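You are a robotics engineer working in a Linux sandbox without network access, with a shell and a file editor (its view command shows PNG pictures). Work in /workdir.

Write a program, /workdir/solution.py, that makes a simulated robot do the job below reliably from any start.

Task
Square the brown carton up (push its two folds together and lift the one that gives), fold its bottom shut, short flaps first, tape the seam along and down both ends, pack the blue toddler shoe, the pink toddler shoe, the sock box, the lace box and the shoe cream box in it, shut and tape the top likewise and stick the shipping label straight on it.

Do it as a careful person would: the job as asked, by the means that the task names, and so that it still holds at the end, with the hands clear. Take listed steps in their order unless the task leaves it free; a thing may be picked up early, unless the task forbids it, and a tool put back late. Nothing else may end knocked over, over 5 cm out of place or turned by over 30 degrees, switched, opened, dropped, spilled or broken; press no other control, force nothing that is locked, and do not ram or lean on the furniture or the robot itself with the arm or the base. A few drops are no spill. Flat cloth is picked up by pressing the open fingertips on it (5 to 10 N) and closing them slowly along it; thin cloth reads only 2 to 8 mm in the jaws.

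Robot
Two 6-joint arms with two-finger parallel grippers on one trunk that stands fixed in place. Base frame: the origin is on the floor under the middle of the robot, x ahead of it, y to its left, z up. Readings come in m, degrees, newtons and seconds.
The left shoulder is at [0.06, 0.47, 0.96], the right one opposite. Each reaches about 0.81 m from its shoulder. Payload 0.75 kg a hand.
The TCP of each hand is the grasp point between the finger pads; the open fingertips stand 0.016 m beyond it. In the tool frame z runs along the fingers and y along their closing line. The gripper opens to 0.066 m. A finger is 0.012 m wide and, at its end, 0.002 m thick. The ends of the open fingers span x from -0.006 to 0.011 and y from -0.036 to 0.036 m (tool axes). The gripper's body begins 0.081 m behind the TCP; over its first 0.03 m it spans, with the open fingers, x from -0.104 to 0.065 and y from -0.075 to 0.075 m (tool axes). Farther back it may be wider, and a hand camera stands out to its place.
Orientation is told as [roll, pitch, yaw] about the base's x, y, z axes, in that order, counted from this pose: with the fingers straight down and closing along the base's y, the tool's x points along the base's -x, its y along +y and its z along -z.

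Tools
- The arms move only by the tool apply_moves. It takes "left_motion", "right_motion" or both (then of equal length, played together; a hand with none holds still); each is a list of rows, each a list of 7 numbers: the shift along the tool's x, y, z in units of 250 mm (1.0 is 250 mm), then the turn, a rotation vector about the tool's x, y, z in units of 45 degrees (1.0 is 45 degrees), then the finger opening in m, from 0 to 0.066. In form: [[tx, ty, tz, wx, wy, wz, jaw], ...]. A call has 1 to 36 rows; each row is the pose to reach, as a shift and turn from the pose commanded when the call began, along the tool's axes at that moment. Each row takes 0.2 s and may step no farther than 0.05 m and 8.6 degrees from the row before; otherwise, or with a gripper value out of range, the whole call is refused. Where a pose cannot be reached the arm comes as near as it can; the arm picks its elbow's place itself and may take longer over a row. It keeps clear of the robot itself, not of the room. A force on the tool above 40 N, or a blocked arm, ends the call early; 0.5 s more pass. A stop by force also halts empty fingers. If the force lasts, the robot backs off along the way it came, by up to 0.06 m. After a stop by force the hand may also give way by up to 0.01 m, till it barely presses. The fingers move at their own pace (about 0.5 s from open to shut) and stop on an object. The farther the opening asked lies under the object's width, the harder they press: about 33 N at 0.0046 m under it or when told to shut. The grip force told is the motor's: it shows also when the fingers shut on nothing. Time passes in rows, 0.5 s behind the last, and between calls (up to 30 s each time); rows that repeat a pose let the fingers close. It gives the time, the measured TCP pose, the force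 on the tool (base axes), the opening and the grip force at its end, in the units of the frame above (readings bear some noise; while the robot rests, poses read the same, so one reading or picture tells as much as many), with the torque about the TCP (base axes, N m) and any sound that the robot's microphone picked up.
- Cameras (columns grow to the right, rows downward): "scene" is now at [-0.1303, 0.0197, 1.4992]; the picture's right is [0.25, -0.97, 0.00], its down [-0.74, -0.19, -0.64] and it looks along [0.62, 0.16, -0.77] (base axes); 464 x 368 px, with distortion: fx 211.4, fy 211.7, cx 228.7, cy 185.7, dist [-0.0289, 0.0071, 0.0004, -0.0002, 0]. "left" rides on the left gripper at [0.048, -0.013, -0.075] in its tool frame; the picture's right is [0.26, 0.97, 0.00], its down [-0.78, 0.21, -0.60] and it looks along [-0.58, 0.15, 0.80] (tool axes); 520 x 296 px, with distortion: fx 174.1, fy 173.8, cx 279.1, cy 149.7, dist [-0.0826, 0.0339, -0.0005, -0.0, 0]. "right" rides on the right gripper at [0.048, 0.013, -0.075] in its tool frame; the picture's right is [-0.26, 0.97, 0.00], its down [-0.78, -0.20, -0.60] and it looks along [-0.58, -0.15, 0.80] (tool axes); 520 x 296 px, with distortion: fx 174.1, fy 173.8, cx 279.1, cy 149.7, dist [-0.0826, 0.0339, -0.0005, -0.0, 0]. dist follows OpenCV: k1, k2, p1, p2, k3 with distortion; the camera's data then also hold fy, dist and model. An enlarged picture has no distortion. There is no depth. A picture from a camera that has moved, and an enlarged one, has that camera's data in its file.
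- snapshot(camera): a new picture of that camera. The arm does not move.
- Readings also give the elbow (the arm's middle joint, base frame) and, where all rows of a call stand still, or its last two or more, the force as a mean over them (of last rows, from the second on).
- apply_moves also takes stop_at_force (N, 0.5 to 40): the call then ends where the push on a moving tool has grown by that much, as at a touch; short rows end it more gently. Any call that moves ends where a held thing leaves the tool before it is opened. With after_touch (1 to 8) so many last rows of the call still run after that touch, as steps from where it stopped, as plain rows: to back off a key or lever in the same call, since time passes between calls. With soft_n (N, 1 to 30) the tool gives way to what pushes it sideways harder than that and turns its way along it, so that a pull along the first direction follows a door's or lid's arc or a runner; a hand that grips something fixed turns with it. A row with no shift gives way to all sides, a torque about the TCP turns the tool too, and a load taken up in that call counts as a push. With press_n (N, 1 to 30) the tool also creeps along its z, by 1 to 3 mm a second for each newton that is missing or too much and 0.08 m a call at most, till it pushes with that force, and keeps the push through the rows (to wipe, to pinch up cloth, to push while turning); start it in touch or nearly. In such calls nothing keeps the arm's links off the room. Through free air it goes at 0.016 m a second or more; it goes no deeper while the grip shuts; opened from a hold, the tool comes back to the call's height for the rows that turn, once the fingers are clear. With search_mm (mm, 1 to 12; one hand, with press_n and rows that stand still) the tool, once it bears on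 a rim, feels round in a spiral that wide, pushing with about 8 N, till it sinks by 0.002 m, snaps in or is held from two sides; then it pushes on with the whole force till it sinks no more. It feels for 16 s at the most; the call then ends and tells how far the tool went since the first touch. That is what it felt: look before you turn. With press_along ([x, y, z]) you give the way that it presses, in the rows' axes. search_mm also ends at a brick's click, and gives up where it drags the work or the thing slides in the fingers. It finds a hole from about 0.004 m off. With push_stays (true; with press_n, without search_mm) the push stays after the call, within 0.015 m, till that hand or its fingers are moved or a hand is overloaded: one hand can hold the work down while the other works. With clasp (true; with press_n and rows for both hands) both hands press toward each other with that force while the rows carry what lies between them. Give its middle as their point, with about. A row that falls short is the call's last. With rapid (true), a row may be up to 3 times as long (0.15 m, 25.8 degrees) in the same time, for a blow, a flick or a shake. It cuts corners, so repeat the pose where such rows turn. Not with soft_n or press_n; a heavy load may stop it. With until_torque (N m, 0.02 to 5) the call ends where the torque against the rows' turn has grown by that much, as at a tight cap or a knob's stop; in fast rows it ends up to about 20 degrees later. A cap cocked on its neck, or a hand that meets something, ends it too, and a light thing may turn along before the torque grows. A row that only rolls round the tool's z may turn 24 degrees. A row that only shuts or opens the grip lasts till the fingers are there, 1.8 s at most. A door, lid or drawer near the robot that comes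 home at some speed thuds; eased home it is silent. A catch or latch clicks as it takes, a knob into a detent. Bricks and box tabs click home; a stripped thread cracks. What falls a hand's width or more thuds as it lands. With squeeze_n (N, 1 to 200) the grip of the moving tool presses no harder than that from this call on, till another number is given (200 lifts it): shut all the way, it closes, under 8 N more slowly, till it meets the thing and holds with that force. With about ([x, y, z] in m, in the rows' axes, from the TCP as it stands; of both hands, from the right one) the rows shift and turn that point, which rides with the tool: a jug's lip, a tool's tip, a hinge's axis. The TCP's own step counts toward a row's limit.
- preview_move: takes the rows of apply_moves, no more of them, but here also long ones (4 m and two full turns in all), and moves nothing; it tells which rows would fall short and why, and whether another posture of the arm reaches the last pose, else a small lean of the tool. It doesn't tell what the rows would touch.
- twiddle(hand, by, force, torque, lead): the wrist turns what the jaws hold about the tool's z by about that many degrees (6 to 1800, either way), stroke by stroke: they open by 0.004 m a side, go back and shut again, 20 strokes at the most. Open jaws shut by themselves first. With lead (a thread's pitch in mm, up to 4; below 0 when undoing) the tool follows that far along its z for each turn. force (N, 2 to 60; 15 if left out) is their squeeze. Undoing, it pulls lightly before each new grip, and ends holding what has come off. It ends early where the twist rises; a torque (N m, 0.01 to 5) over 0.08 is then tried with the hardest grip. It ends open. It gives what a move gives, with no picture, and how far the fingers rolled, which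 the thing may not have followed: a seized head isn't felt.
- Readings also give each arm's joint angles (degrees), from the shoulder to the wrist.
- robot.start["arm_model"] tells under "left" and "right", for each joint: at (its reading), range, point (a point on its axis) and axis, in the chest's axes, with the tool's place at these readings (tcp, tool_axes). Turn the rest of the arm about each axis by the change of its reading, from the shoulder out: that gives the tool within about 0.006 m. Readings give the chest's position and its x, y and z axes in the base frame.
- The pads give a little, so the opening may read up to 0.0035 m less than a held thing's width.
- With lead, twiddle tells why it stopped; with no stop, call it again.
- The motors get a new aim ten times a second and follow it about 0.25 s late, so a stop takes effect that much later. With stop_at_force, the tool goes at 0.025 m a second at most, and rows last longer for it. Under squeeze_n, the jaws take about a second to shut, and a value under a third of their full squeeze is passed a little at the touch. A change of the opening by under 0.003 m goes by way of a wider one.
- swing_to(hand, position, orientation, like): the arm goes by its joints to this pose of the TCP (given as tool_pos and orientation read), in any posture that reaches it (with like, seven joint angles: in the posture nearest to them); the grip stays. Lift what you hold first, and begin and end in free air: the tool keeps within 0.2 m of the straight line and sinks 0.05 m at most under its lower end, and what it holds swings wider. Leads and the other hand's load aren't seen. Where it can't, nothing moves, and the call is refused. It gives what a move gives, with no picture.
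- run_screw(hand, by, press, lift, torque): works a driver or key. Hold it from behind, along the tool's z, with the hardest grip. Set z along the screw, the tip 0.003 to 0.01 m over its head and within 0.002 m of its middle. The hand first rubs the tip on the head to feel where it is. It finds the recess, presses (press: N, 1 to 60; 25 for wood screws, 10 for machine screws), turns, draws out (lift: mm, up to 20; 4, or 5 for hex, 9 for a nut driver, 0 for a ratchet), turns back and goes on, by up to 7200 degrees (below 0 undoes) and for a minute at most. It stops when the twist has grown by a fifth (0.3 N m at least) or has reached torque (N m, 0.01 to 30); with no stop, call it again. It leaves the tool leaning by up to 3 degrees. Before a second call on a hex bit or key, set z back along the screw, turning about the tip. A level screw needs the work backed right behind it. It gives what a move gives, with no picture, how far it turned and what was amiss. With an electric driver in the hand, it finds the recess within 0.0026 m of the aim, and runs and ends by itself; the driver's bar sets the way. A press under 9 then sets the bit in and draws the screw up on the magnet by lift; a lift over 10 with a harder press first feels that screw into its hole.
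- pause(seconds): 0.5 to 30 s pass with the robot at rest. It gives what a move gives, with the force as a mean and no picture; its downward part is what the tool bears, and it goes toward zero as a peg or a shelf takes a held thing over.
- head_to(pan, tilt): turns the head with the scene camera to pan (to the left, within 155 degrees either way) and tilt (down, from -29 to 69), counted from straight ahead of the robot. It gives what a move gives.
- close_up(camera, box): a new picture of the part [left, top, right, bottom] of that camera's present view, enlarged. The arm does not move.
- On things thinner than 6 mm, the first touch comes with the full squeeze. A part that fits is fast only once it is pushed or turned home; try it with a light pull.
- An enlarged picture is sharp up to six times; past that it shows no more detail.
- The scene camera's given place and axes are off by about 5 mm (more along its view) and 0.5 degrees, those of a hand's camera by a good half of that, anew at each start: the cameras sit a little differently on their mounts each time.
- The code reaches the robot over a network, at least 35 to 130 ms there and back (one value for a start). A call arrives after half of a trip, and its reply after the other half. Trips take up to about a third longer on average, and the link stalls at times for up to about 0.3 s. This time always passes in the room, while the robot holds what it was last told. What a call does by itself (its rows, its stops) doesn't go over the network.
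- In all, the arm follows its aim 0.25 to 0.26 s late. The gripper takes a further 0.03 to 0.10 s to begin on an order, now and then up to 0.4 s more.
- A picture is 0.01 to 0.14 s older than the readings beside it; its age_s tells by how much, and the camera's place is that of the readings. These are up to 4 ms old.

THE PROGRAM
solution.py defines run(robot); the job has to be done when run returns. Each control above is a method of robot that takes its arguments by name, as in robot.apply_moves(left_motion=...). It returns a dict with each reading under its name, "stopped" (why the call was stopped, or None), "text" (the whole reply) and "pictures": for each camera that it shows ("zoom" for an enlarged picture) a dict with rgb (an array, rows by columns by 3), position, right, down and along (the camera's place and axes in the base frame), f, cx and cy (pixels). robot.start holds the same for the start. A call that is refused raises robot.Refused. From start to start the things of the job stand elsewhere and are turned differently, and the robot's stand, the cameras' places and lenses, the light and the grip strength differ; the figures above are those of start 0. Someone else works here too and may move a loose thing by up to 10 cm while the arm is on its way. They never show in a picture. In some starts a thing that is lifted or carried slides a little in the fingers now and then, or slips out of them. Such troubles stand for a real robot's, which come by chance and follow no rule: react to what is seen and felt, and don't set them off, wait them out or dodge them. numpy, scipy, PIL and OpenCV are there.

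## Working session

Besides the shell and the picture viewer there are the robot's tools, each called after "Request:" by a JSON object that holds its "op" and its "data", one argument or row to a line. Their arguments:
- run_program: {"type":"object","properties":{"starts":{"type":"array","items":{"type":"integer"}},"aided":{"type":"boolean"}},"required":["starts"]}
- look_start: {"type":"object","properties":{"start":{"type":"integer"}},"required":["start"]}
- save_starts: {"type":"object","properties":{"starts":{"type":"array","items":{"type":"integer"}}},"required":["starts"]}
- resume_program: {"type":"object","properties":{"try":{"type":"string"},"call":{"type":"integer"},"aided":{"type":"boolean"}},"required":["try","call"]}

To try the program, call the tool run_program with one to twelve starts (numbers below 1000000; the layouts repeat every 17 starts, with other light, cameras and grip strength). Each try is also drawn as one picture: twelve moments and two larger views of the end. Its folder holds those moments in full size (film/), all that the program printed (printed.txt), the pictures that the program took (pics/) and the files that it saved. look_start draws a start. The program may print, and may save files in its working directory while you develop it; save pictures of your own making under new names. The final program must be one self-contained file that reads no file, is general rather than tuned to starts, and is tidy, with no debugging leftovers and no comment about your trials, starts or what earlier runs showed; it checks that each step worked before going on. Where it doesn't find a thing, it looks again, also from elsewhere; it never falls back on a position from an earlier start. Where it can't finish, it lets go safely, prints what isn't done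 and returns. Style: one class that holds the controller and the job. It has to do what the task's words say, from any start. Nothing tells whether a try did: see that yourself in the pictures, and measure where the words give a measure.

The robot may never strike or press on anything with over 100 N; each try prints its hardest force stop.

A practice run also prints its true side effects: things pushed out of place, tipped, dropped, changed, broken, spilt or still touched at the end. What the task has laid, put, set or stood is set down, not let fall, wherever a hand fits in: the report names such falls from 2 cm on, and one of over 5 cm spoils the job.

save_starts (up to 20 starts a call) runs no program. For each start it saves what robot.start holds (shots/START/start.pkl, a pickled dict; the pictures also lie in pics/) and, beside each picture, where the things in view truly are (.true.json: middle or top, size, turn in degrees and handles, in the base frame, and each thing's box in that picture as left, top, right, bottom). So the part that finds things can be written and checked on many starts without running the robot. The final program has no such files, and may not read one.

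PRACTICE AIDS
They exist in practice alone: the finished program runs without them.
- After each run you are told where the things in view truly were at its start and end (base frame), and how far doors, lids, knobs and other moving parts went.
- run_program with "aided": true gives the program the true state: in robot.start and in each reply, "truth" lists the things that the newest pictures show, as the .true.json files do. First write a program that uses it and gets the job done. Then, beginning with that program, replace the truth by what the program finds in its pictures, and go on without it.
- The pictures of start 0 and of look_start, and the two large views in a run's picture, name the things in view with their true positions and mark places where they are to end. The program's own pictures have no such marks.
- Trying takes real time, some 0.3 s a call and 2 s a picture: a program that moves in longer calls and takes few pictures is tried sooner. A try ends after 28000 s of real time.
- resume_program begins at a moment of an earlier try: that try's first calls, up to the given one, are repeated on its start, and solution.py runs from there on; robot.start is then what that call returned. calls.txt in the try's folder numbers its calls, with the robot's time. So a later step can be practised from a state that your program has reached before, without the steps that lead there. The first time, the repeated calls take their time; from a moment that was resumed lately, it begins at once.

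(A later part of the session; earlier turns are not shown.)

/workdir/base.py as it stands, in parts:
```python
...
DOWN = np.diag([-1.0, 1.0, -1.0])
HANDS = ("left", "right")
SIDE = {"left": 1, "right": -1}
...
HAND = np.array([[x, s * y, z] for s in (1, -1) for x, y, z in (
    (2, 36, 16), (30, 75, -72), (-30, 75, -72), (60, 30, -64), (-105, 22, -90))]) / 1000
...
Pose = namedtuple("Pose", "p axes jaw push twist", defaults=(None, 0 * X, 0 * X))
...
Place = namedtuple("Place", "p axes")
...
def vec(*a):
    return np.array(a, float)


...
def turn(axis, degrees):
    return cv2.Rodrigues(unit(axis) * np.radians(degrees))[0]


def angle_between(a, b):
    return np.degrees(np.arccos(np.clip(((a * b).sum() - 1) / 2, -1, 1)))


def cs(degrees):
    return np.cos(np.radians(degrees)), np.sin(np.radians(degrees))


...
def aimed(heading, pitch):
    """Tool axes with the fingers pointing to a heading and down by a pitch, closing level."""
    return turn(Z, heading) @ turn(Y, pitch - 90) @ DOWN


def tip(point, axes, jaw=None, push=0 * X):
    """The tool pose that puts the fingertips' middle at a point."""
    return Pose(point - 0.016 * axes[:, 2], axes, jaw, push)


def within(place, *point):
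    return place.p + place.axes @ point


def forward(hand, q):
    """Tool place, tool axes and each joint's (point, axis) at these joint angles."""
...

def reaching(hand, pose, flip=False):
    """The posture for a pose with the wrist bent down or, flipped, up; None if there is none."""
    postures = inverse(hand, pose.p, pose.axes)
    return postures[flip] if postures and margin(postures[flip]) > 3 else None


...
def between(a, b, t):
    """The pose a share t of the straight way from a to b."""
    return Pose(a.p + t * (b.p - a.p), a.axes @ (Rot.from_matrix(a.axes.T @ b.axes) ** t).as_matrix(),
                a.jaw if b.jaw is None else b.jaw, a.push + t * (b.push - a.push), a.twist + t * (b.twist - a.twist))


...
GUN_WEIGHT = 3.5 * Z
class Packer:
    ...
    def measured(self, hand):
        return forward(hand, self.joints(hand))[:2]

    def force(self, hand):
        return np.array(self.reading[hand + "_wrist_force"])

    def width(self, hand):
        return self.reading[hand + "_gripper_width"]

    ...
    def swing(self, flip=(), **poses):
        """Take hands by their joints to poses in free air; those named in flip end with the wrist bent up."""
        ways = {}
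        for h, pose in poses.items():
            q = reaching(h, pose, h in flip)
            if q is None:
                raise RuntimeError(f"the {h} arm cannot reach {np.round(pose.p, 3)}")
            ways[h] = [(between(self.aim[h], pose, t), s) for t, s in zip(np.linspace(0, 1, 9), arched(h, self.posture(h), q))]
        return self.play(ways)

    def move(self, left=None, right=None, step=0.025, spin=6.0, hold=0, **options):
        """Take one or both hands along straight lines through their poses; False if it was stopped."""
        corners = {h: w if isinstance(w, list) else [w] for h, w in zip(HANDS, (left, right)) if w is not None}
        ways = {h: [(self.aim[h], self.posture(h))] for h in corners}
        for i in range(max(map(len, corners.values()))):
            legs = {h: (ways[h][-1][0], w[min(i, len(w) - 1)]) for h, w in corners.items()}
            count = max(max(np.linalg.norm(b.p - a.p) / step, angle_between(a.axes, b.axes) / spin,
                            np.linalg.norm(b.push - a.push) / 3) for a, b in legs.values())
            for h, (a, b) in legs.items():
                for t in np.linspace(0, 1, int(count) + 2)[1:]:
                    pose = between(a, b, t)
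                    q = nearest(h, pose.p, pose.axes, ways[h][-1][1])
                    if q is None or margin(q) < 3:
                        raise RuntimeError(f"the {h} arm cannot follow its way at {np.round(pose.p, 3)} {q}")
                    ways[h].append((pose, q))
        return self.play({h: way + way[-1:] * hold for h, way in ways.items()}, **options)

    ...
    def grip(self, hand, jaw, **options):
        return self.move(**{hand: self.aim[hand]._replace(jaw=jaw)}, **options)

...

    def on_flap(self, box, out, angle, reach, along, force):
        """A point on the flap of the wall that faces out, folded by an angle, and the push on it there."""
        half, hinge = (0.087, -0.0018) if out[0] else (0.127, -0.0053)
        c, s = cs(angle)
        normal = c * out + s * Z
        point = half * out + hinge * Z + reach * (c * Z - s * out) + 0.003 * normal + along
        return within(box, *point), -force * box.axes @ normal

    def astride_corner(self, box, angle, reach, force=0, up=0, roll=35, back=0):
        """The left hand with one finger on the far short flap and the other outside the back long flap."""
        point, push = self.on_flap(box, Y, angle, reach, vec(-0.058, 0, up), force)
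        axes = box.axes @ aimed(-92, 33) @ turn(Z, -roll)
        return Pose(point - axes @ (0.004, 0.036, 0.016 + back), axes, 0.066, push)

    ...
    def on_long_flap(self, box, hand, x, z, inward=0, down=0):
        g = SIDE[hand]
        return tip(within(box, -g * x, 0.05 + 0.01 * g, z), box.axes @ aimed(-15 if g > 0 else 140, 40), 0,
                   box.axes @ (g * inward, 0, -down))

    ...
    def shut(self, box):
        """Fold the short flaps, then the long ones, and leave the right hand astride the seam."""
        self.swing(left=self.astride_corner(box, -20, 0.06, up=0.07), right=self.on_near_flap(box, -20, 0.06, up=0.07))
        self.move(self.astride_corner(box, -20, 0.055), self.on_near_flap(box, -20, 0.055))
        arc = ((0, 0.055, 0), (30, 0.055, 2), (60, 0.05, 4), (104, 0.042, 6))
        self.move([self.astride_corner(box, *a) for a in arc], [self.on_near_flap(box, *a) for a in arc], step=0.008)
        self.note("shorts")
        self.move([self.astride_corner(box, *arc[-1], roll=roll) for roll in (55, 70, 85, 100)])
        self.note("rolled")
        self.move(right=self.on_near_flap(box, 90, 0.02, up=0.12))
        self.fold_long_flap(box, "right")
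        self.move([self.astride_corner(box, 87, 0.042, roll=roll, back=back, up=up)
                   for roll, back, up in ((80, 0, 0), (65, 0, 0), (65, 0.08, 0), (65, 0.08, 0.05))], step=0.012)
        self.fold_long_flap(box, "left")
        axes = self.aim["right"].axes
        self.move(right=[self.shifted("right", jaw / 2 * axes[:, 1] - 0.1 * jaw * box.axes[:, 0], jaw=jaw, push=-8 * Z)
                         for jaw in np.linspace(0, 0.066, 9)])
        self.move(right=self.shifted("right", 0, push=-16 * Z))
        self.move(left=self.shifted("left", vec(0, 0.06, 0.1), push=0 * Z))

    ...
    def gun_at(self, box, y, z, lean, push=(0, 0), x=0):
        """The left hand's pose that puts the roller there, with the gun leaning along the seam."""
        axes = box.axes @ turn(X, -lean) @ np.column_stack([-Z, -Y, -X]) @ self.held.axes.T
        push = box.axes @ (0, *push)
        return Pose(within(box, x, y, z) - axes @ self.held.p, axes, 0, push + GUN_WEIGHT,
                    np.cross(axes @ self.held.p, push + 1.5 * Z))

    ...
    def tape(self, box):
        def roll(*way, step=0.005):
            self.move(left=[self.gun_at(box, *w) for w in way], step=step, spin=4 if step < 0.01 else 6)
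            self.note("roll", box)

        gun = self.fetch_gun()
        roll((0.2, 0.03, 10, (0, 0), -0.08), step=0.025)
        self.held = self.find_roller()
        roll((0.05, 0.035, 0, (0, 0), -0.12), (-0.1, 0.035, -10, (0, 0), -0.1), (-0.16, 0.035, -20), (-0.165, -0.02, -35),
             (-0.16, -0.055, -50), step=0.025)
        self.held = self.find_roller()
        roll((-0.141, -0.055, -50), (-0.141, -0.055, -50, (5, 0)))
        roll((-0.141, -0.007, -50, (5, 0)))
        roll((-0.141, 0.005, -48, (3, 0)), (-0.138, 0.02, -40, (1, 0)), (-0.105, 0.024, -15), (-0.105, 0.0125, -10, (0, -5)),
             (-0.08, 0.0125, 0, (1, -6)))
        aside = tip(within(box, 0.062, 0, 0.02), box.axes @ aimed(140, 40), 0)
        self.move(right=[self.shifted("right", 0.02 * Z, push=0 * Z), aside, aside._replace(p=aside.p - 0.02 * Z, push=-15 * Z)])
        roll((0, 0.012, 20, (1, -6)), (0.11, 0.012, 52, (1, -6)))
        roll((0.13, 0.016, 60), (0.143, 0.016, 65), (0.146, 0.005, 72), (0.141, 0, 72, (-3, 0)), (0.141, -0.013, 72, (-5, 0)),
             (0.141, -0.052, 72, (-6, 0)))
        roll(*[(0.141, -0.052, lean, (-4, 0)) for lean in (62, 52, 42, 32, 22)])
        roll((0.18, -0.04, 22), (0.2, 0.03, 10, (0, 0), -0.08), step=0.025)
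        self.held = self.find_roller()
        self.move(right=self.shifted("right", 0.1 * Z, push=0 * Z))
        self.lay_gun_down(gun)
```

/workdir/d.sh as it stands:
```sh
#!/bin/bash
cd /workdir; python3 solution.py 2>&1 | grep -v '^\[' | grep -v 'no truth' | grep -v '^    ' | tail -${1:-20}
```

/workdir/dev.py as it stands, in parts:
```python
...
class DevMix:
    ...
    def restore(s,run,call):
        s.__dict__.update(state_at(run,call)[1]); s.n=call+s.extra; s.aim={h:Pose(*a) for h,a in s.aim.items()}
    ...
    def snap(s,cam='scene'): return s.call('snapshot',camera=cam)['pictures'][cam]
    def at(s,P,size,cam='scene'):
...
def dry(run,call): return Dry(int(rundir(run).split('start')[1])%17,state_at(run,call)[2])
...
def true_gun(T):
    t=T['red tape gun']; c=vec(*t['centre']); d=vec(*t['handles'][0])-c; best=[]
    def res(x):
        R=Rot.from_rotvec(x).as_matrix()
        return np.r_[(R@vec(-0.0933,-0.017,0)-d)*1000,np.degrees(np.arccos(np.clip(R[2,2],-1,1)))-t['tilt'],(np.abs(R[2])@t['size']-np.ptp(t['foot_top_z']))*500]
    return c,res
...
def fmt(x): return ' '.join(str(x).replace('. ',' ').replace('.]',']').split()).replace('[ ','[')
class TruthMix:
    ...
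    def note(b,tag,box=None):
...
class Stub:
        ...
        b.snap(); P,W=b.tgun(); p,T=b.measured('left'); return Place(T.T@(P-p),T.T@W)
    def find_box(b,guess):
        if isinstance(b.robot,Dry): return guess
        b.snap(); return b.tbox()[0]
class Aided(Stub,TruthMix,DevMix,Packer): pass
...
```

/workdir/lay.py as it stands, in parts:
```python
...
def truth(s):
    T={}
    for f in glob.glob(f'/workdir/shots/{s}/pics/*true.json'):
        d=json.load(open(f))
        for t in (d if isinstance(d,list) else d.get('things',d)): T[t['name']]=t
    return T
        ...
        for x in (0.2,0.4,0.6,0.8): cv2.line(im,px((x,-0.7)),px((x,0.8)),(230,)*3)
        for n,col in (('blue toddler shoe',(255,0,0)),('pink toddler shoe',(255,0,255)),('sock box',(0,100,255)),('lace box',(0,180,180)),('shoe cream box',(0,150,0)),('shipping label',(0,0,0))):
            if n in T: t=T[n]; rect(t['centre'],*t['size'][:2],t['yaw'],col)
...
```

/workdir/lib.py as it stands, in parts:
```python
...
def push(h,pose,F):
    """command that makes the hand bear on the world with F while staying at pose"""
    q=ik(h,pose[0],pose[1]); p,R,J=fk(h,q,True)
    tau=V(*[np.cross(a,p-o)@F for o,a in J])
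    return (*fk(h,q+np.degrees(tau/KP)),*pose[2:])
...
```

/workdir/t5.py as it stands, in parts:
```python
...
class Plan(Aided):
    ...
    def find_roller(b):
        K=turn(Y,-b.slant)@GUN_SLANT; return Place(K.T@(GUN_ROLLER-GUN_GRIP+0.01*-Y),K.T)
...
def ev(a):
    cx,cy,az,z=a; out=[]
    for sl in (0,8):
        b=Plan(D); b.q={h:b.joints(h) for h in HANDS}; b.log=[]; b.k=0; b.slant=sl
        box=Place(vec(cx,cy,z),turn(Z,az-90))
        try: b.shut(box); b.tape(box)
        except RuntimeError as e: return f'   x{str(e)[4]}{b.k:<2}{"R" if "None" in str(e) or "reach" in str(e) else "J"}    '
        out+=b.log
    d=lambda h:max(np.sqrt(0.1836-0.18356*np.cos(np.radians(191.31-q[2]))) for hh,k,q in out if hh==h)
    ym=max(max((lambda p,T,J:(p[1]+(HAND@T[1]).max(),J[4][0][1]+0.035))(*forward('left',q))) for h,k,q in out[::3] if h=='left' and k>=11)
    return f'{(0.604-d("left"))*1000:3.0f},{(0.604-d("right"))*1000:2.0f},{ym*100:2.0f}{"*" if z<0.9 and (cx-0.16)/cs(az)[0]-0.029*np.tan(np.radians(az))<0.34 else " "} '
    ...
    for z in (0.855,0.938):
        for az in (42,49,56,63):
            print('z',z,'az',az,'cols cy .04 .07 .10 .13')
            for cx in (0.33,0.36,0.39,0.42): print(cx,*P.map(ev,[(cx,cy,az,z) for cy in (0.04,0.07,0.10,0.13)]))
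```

```bash
cd /workdir && python3 - <<'E'
s=open('/workdir/base.py').read()
s=s.replace('''def reaching(hand''','''def eased(hand, pose, pivot=0.016 * Z, most=15):
    """The pose, leaned toward the shoulder about a point of the tool as far as its reach asks for."""
    shoulder, point = vec(0.06, 0.47 * SIDE[hand], 0.96), pose.p + pose.axes @ pivot
    for _ in range(2 * most):
        wrist = pose.p - 0.2 * pose.axes[:, 2]
        if np.linalg.norm(wrist - shoulder) < 0.595:
            break
        axes = turn(np.cross(wrist - point, shoulder - point), 0.5) @ pose.axes
        pose = pose._replace(p=point - axes @ pivot, axes=axes)
    return pose


def reaching(hand''')
s=s.replace('''            q = reaching(h, pose, h in flip)''','''            pose = eased(h, pose)
            q = reaching(h, pose, h in flip)''')
s=s.replace("pose = between(a, b, t)\n                    q = nearest","pose = eased(h, between(a, b, t))\n                    q = nearest")
s=s.replace('''        return Pose(within(box, x, y, z) - axes @ self.held.p, axes, 0, push + GUN_WEIGHT,
                    np.cross(axes @ self.held.p, push + 1.5 * Z))''','''        return eased("left", Pose(within(box, x, y, z) - axes @ self.held.p, axes, 0, push + GUN_WEIGHT,
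                                  np.cross(axes @ self.held.p, push + 1.5 * Z)), self.held.p)''')
a=s.index("        roll((0.05, 0.035"); b=s.index("        aside = ")
s=s[:a]+'''        lean = -45 if box.p[2] > 0.9 else -27
        roll((0.05, 0.035, 0, (0, 0), -0.12), (-0.1, 0.035, -10, (0, 0), -0.1), (-0.16, 0.035, -20), (-0.158, -0.01, lean),
             step=0.025)
        self.held = self.find_roller()
        roll((-0.152, -0.052, lean), (-0.141, -0.052, lean), (-0.141, -0.052, lean, (5, 0)))
        roll((-0.141, -0.007, -40, (5, 0)))
        roll((-0.141, 0.005, -40, (3, 0)), (-0.138, 0.02, -35, (1, 0)), (-0.105, 0.024, -15), (-0.105, 0.0125, -10, (0, -5)),
             (-0.08, 0.0125, 0, (1, -6)))
'''+s[b:]
s=s.replace("0.05 + 0.01 * g","0.045 + 0.012 * g")
open('/workdir/base.py','w').write(s)
s=open('/workdir/t5.py').read()
a=s.index("    d=lambda"); b=s.index("D=Dry")
s=s[:a]+'''    ym=np.max([(lambda p,T,J:np.maximum((p+HAND@T.T).max(0),J[4][0]+0.035))(*forward('left',q)) for h,k,q in out[::3] if h=='left' and k>=11],0)
    q5=min(abs(q[4]) for h,k,q in out if h=='left' and 7<=k<=13)
    return f'{E["left"]:2.0f},{E["gun"]:1.0f},{E["right"]:2.0f} q{q5:2.0f} {ym[0]*100:2.0f},{ym[1]*100:2.0f} |'
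import base
e0=base.eased; E={}
def e1(h,pose,*a):
    r=e0(h,pose,*a); k='gun' if a else h
    if not a or np.abs(pose.push[:2]).max()>0: E[k]=max(E.get(k,0),angle_between(r.axes,pose.axes))
    return r
base.eased=e1
'''+s[b:]
s=s.replace("out=[]","out=[]; E.clear()").replace("(42,49,56,63)","(30,36,42,48)").replace("print(cx,","print(cx,'%.0f'%(1000*((cx-0.16)/cs(az)[0]-0.029*np.tan(np.radians(az)))),").replace("(0.33,0.36,0.39,0.42)","((0.38,0.40,0.42) if z<0.9 else (0.33,0.36,0.39))").replace("\"J\"}    '","\"J\"}          |'")
open('/workdir/t5.py','w').write(s)
E
time python3 t5.py
```

```text
z 0.855 az 30 cols cy .04 .07 .10 .13
0.38 237    xl12J          |    xl0 R          |    xl0 R          |    xl0 R          |
0.4 260    xl12J          |    xl0 J          |    xl0 R          |    xl0 R          |
0.42 283    xl4 R          |    xl12J          |    xl0 J          |    xl0 R          |
z 0.855 az 36 cols cy .04 .07 .10 .13
0.38 251  0,0, 0 q12 75,48 |  0,0, 0 q11 75,49 |  0,0, 0 q10 75,51 |  0,0, 0 q10 75,54 |
0.4 276    xl12J          |    xl0 R          |    xl0 R          |    xl0 R          |
0.42 300    xl12J          |    xl12J          |    xl0 R          |    xl0 R          |
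z 0.855 az 42 cols cy .04 .07 .10 .13
0.38 270  0,0, 0 q11 72,48 |  0,0, 0 q10 72,51 |  0,0, 0 q10 72,54 |  0,0, 0 q 9 72,57 |
0.4 297  0,0, 0 q12 74,48 |  0,0, 0 q11 74,51 |  0,0, 0 q10 74,54 |  0,0, 2 q10 74,57 |
0.42 324  0,0, 0 q13 76,48 |  0,0, 0 q12 76,51 |  0,0, 2 q11 76,54 |  0,0, 7 q10 76,57 |
z 0.855 az 48 cols cy .04 .07 .10 .13
0.38 297  0,4, 0 q 9 68,50 |  0,0, 0 q 9 68,53 |  0,0, 0 q 9 68,56 |  0,0, 6 q 9 68,59 |
0.4 326  0,4, 0 q11 70,50 |  0,0, 0 q10 70,53 |  0,0, 4 q 9 70,56 |  0,0, 9 q 9 70,59 |
0.42 356  0,4, 0 q12 72,50 |  0,0, 4 q11 72,53 |  0,0, 9 q10 72,56 |  0,0,14 q10 72,59 |
z 0.938 az 30 cols cy .04 .07 .10 .13
0.33 180    xl0 R          |    xl0 R          |    xl0 R          |    xl0 R          |
0.36 214    xl0 R          |    xl0 R          |    xl0 R          |    xl0 R          |
0.39 249    xl0 J          |    xl0 J          |    xl0 R          |    xl0 R          |
z 0.938 az 36 cols cy .04 .07 .10 .13
0.33 189  0,0, 0 q25 70,48 |  0,0, 0 q25 70,49 |    xl0 R          |    xl0 R          |
0.36 226    xl0 R          |    xl0 R          |    xl0 R          |    xl0 R          |
0.39 263  9,1, 0 q27 75,48 |    xl0 R          |    xl0 R          |    xl0 R          |
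z 0.938 az 42 cols cy .04 .07 .10 .13
0.33 203  0,4, 0 q24 67,48 |  0,0, 0 q24 67,51 |  0,0, 0 q25 67,54 |  0,0, 0 q25 67,57 |
0.36 243  0,3, 0 q25 70,48 |  0,0, 0 q25 70,51 |  0,0, 0 q25 70,54 |    xl0 R          |
0.39 283  0,2, 0 q27 73,48 |    xl0 R          |    xl0 R          |    xl0 R          |
z 0.938 az 48 cols cy .04 .07 .10 .13
0.33 222  0,9, 0 q22 63,50 |  0,5, 0 q23 63,53 |  0,0, 0 q24 63,56 |  0,0, 3 q25 63,59 |
0.36 267  0,8, 0 q23 66,50 |  0,4, 0 q24 66,53 |  0,0, 4 q24 66,56 |  0,0, 9 q25 66,59 |
0.39 312  0,8, 1 q25 69,50 |  0,3, 5 q25 69,53 |  0,0,10 q25 69,56 |  0,0,15 q25 69,59 |
real	0m7.709s
user	0m13.512s
sys	0m0.099s
```

```bash
cd /workdir && python3 - <<'E'
s=open('/workdir/base.py').read()
s=s.replace("aimed(-92, 33)","aimed(-92, 33 + 200 * up)").replace("-20, 0.06, up=0.07","-20, 0.06, up=0.06")
s=s.replace("roll((0.18, -0.04, 22), (0.2, 0.03, 10, (0, 0), -0.08), step=0.025)","roll((0.16, -0.045, 22), (0.17, 0.02, 15), (0.2, 0.03, 10, (0, 0), -0.08), step=0.025)")
s=s.replace('''    def on_flap(''','''    def slide(self, box, goal):
        """Draw the open carton to another place by its upright short flaps."""
        def pinch(place, up, jaw):
            return {h: tip(within(place, 0, 0.131 * g, 0.048 + up), place.axes @ turn(X, -8 * g) @ DOWN, jaw)
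                    for h, g in SIDE.items()}

        self.swing(**pinch(box, 0.07, 0.05))
        for place, up, jaw in ((box, 0, 0.05), (box, 0, 0), (goal, 0, 0), (goal, 0, 0.04), (goal, 0.07, 0.04)):
            self.move(**pinch(place, up, jaw), step=0.014)

    def on_flap(''')
s+='''
    # ---- label ----

    def stick_label(self, box):
        label = self.find_label()
        axes = label.axes @ aimed(0, 20) @ turn(Z, -90)
        pinch = lambda x, z=0, jaw=0.03: tip(within(label, x, 0, z), axes, jaw)
        self.swing(left=pinch(-0.08, 0.12), flip=HANDS)
        self.move(pinch(-0.08))
        self.show(label)
        self.move(pinch(-0.042), step=0.008)
        self.show(label)
        self.grip("left", 0)
        self.show(label)
        self.move(pinch(-0.07, 0.02, 0), step=0.006)
        self.show(label)
        self.move(pinch(-0.14, 0.05, 0), step=0.008)
        self.show(label)
        self.move(pinch(-0.14, 0.15, 0), step=0.012)
        self.show(label)
'''
open('/workdir/base.py','w').write(s)
s=open('/workdir/dev.py').read()
s=s.replace('''    def find_box(b''','''    def find_label(b):
        if isinstance(b.robot,Dry): return Place(vec(0.685,0.235,0.815),np.eye(3))
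        b.snap(); t=b.seen['shipping label']; return Place(vec(*t['centre']),turn(Z,t['yaw']+90))
    def show(b,label):
        if isinstance(b.robot,Dry): return b.note('label')
        b.at(b.aim['left'].p+0.04*b.aim['left'].axes[:,2],0.3); t=b.truth.get('shipping label',{})
        print(fmt(f"[{b.n}] tip{b.measured('left')[0]+0.016*b.measured('left')[1][:,2]} F{b.force('left').round()} w{b.width('left')} {t.get('centre')} y{t.get('yaw')} t{t.get('tilt')} {t.get('foot_top_z')}"))
    def find_box(b''')
open('/workdir/dev.py','w').write(s)
from lay import truth
for k in range(17):
    T=truth(k); print(k,T['shipping label']['centre'][:2],T['shipping label']['yaw']+90,T.get('red tape gun',{}).get('centre'),end='; ')
print(T['shipping label'])
E
cat > solution.py <<'E'
import sys
sys.path.insert(0,'/workdir')
from dev import *
AT=57,243
@guarded
def run(robot):
    b=Aided(robot); b.restore(*AT)
    box=b.find_box(Place(vec(0.364,0.018,0.855),turn(Z,-33))); goal=Place(vec(0.405,0.085,0.855),turn(Z,-46))
    b.slide(box,goal); box=b.find_box(goal)
    b.shut(box); b.note('held'); box=b.find_box(box)
    b.tape(box); b.note('done')
if __name__=='__main__': run(dry(*AT))
E
./d.sh | tail -3
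```

```text
0 [0.694, 0.45] 29.0 None; 1 [0.605, 0.219] 0.0 None; 2 [0.671, 0.3] 37.0 None; 3 [0.7, 0.3] -14.0 [0.48, 0.433, 0.769]; 4 [0.583, 0.336] -12.0 None; 5 [0.608, 0.234] 1.0 None; 6 [0.694, 0.284] 37.0 None; 7 [0.653, 0.347] -31.0 None; 8 [0.697, 0.328] -11.0 None; 9 [0.654, 0.247] 20.0 None; 10 [0.585, 0.335] 0.0 None; 11 [0.735, 0.325] 6.0 [0.436, 0.577, 0.769]; 12 [0.759, 0.303] 32.0 None; 13 [0.722, 0.225] -35.0 None; 14 [0.685, 0.235] 0.0 None; 15 [0.742, 0.297] 20.0 None; 16 [0.709, 0.279] 9.0 None; {'name': 'shipping label', 'centre': [0.709, 0.279, 0.815], 'size': [0.076, 0.114, 0.0], 'yaw': -81.0, 'tilt': 0, 'foot_top_z': [0.814, 0.816], 'box': [255, 186, 287, 214]}
  roll [ 17  13 102  82  37 -75] [ 40  48  70  57  46 -89]
  roll [  8  -4 108  63  41 -69] [ 40  48  70  57  46 -89]
  done [  20  -12  115  -18   50 -141] [ 40  38  62  49  54 -74]
```

Request:
{"op": "resume_program", "data": {
  "try": "057_start14",
  "call": 243,
  "aided": true
}}

```text
start 14: the program ran to its end; ended at 586 s after 71 calls; force stops 0; side effects: none; picture: runs/068_start14/film.png
truly, at the start (base frame, m): blue toddler shoe middle [0.444, -0.457, 0.781], turned 1.0 degrees; brown carton inside top [0.405, 0.13, 0.828], turned -90.0 degrees; pink toddler shoe middle [0.594, -0.331, 0.781], turned -108.0 degrees; sock box middle [0.459, -0.301, 0.756], turned 68.0 degrees; lace box middle [0.327, -0.352, 0.752], turned -81.0 degrees; shoe cream box middle [0.485, -0.392, 0.757], turned -89.0 degrees; shipping label middle [0.685, 0.235, 0.815], turned -90.0 degrees; brown carton back bottom flap middle [0.356, -0.04, 0.752], turned to 0.0 degrees (shut 90.0, open 0.0); brown carton front bottom flap middle [0.356, 0.13, 0.742],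 turned to 0.0 degrees (shut 90.0, open 0.0); brown carton right wall middle [0.455, -0.08, 0.745], turned to 2.0 degrees (shut 90.0, open 0.0); brown carton right bottom flap middle [0.36, -0.08, 0.745], turned to -0.0 degrees (shut 90.0, open 0.0); brown carton left bottom flap middle [0.36, 0.17, 0.749], turned to 0.0 degrees (shut 90.0, open 0.0); brown carton back wall middle [0.455, -0.04, 0.752], turned to 178.0 degrees (shut 90.0, open 0.0); brown carton left wall middle [0.455, 0.17, 0.749], turned to 2.0 degrees (shut 90.0, open 0.0); brown carton back top flap middle [0.554, -0.04, 0.752], turned to 0.0 degrees (shut 90.0, open 0.0); brown carton front top flap middle [0.554, 0.13, 0.742], turned to 0.0 degrees (shut 90.0, open 0.0)
truly, at the end (base frame, m): brown carton middle [0.47, 0.021, 0.797], turned -141.0 degrees; shipping label middle [0.685, 0.235, 0.815], turned -90.0 degrees; brown carton front top flap middle [0.442, 0.055, 0.853], turned to 90.0 degrees (shut 90.0, open 0.0); brown carton right top flap middle [0.346, 0.035, 0.849], turned to 89.7 degrees (shut 90.0, open 0.0); brown carton left top flap middle [0.478, 0.138, 0.849], turned to 89.7 degrees (shut 90.0, open 0.0); brown carton back top flap middle [0.382, 0.119, 0.853], turned to 89.9 degrees (shut 90.0, open 0.0); brown carton right wall middle [0.314, 0.007, 0.797], turned to 87.8 degrees (shut 90.0, open 0.0); brown carton left wall middle [0.511, 0.167, 0.797], turned to 87.8 degrees (shut 90.0, open 0.0); brown carton back wall middle [0.355, 0.152, 0.797], turned to 92.2 degrees (shut 90.0, open 0.0); red tape gun middle [0.491, 0.417, 0.769], turned 13.0 degrees; label feeder middle [0.711, 0.235, 0.777], turned -90.0 degrees; carton leaflet middle [0.809, -0.125, 0.873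], turned -90.0 degrees
truly, parts that move: brown carton back bottom flap turns from 90 (shut) to 0 (open) degrees: 0 at the start, 0 to 90 on the way, 90 at the end; brown carton front bottom flap turns from 90 (shut) to 0 (open) degrees: 0 at the start, 0 to 90 on the way, 90 at the end; brown carton right wall turns from 90 (shut) to 0 (open) degrees: 2 at the start, 2 to 87.8 on the way, 87.8 at the end; brown carton right bottom flap turns from 90 (shut) to 0 (open) degrees: -0 at the start, -0 to 89.7 on the way, 89.7 at the end; brown carton left bottom flap turns from 90 (shut) to 0 (open) degrees: 0 at the start, 0 to 89.8 on the way, 89.7 at the end; brown carton back wall turns from 90 (shut) to 0 (open) degrees: 178 at the start, 92.2 to 178 on the way, 92.2 at the end; brown carton left wall turns from 90 (shut) to 0 (open) degrees: 2 at the start, 2 to 87.8 on the way, 87.8 at the end; brown carton back top flap turns from 90 (shut) to 0 (open) degrees: 0 at the start, -0.1 to 90.3 on the way, 89.9 at the end
[257] shorts box[0.406 0.093 0.855] -47 tilt0 rack88 l98 r105 f0 b-0 L e[6 -1 7] F[1 -2 7] w66 R e[-1 1 -1] F[-1 1 7] w0
[259] rolled box[0.412 0.088 0.855] -51 tilt0 rack88 l98 r105 f0 b40 L e[0 8 6] F[-12 -3 7] w66 R e[3 1 -2] F[-0 1 8] w0
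[264] half box[0.413 0.087 0.855] -51 tilt0 rack88 l97 r89 f36 b40 L e[1 7 7] F[-10 -1 7] w66 R e[12 2 -5] F[9 1 3] w0
[266] shut box[0.413 0.087 0.855] -51 tilt0 rack88 l97 r90 f90 b40 L e[2 7 6] F[-7 0 6] w66 R e[-5 0 7] F[-0 2 15] w0
[271] half box[0.413 0.087 0.855] -51 tilt0 rack88 l90 r90 f90 b36 L e[4 0 6] F[-8 -1 1] w0 R e[-4 1 6] F[-1 1 17] w0
[273] shut box[0.413 0.087 0.855] -51 tilt0 rack88 l90 r90 f90 b90 L e[8 -0 9] F[2 0 13] w0 R e[-4 1 6] F[-1 1 16] w0
[277] held box[0.412 0.087 0.855] -51 tilt0 rack88 l90 r90 f90 b90 L e[3 3 6] F[1 -1 -1] w0 R e[-1 0 8] F[0 4 14] w66
[286] roll box[0.412 0.087 0.855] -51 tilt0 rack88 l90 r90 f90 b90 L e[5 -0 2] F[4 5 -3] w22 roller[-64 216 44] lean8 side-0 inhand[153 45 96]
[289] roll box[0.412 0.087 0.855] -51 tilt0 rack88 l90 r90 f90 b90 L e[0 -2 2] F[0 -1 -2] w22 roller[0 -159 -10] lean-28 side1 inhand[157 44 96]
!! 291 heard rip
[292] roll box[0.412 0.087 0.855] -51 tilt0 rack88 l90 r90 f90 b90 L e[2 1 -1] F[5 -9 -6] w22 roller[6 -143 -54] lean-26 side1 inhand[156 38 99]
!! 293 heard rip
[294] roll box[0.412 0.087 0.855] -51 tilt0 rack88 l90 r90 f90 b90 L e[4 8 1] F[-3 0 -4] w23 roller[3 -140 -14] lean-37 side-0 inhand[159 29 98]
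!! 295 heard rip
[297] roll box[0.412 0.087 0.855] -51 tilt0 rack88 l90 r90 f90 b90 L e[-2 -24 0] F[7 -9 -2] w22 roller[5 -112 12] lean3 side1 inhand[154 38 101]
!! 298 heard rip
!! 299 heard rip, rip, rip, rip
!! 300 heard rip, rip, rip, rip, rip
[301] roll box[0.413 0.087 0.855] -51 tilt0 rack88 l90 r90 f90 b90 L e[1 4 3] F[-4 -4 -1] w22 roller[12 122 13] lean51 side2 inhand[148 44 104]
!! 302 heard rip
[303] roll box[0.413 0.087 0.855] -51 tilt0 rack88 l90 r90 f90 b90 L e[12 -9 6] F[-4 -2 -2] w22 roller[12 141 -51] lean69 side-1 inhand[147 53 96]
!! 304 heard snap, rip, snap
[305] roll box[0.413 0.087 0.855] -51 tilt0 rack88 l90 r90 f90 b90 L e[5 -0 8] F[5 7 -3] w22 roller[10 152 -44] lean19 side1 inhand[150 56 99]
[307] roll box[0.413 0.087 0.855] -51 tilt0 rack88 l90 r90 f90 b90 L e[4 3 3] F[5 3 -3] w22 roller[-68 213 34] lean8 side2 inhand[150 52 103]
[314] done box[0.413 0.087 0.855] -51 tilt0 rack88 l90 r90 f90 b90 L e[6 -1 7] F[1 -0 -2] w54 R e[3 2 2] F[-0 -0 -2] w0
```

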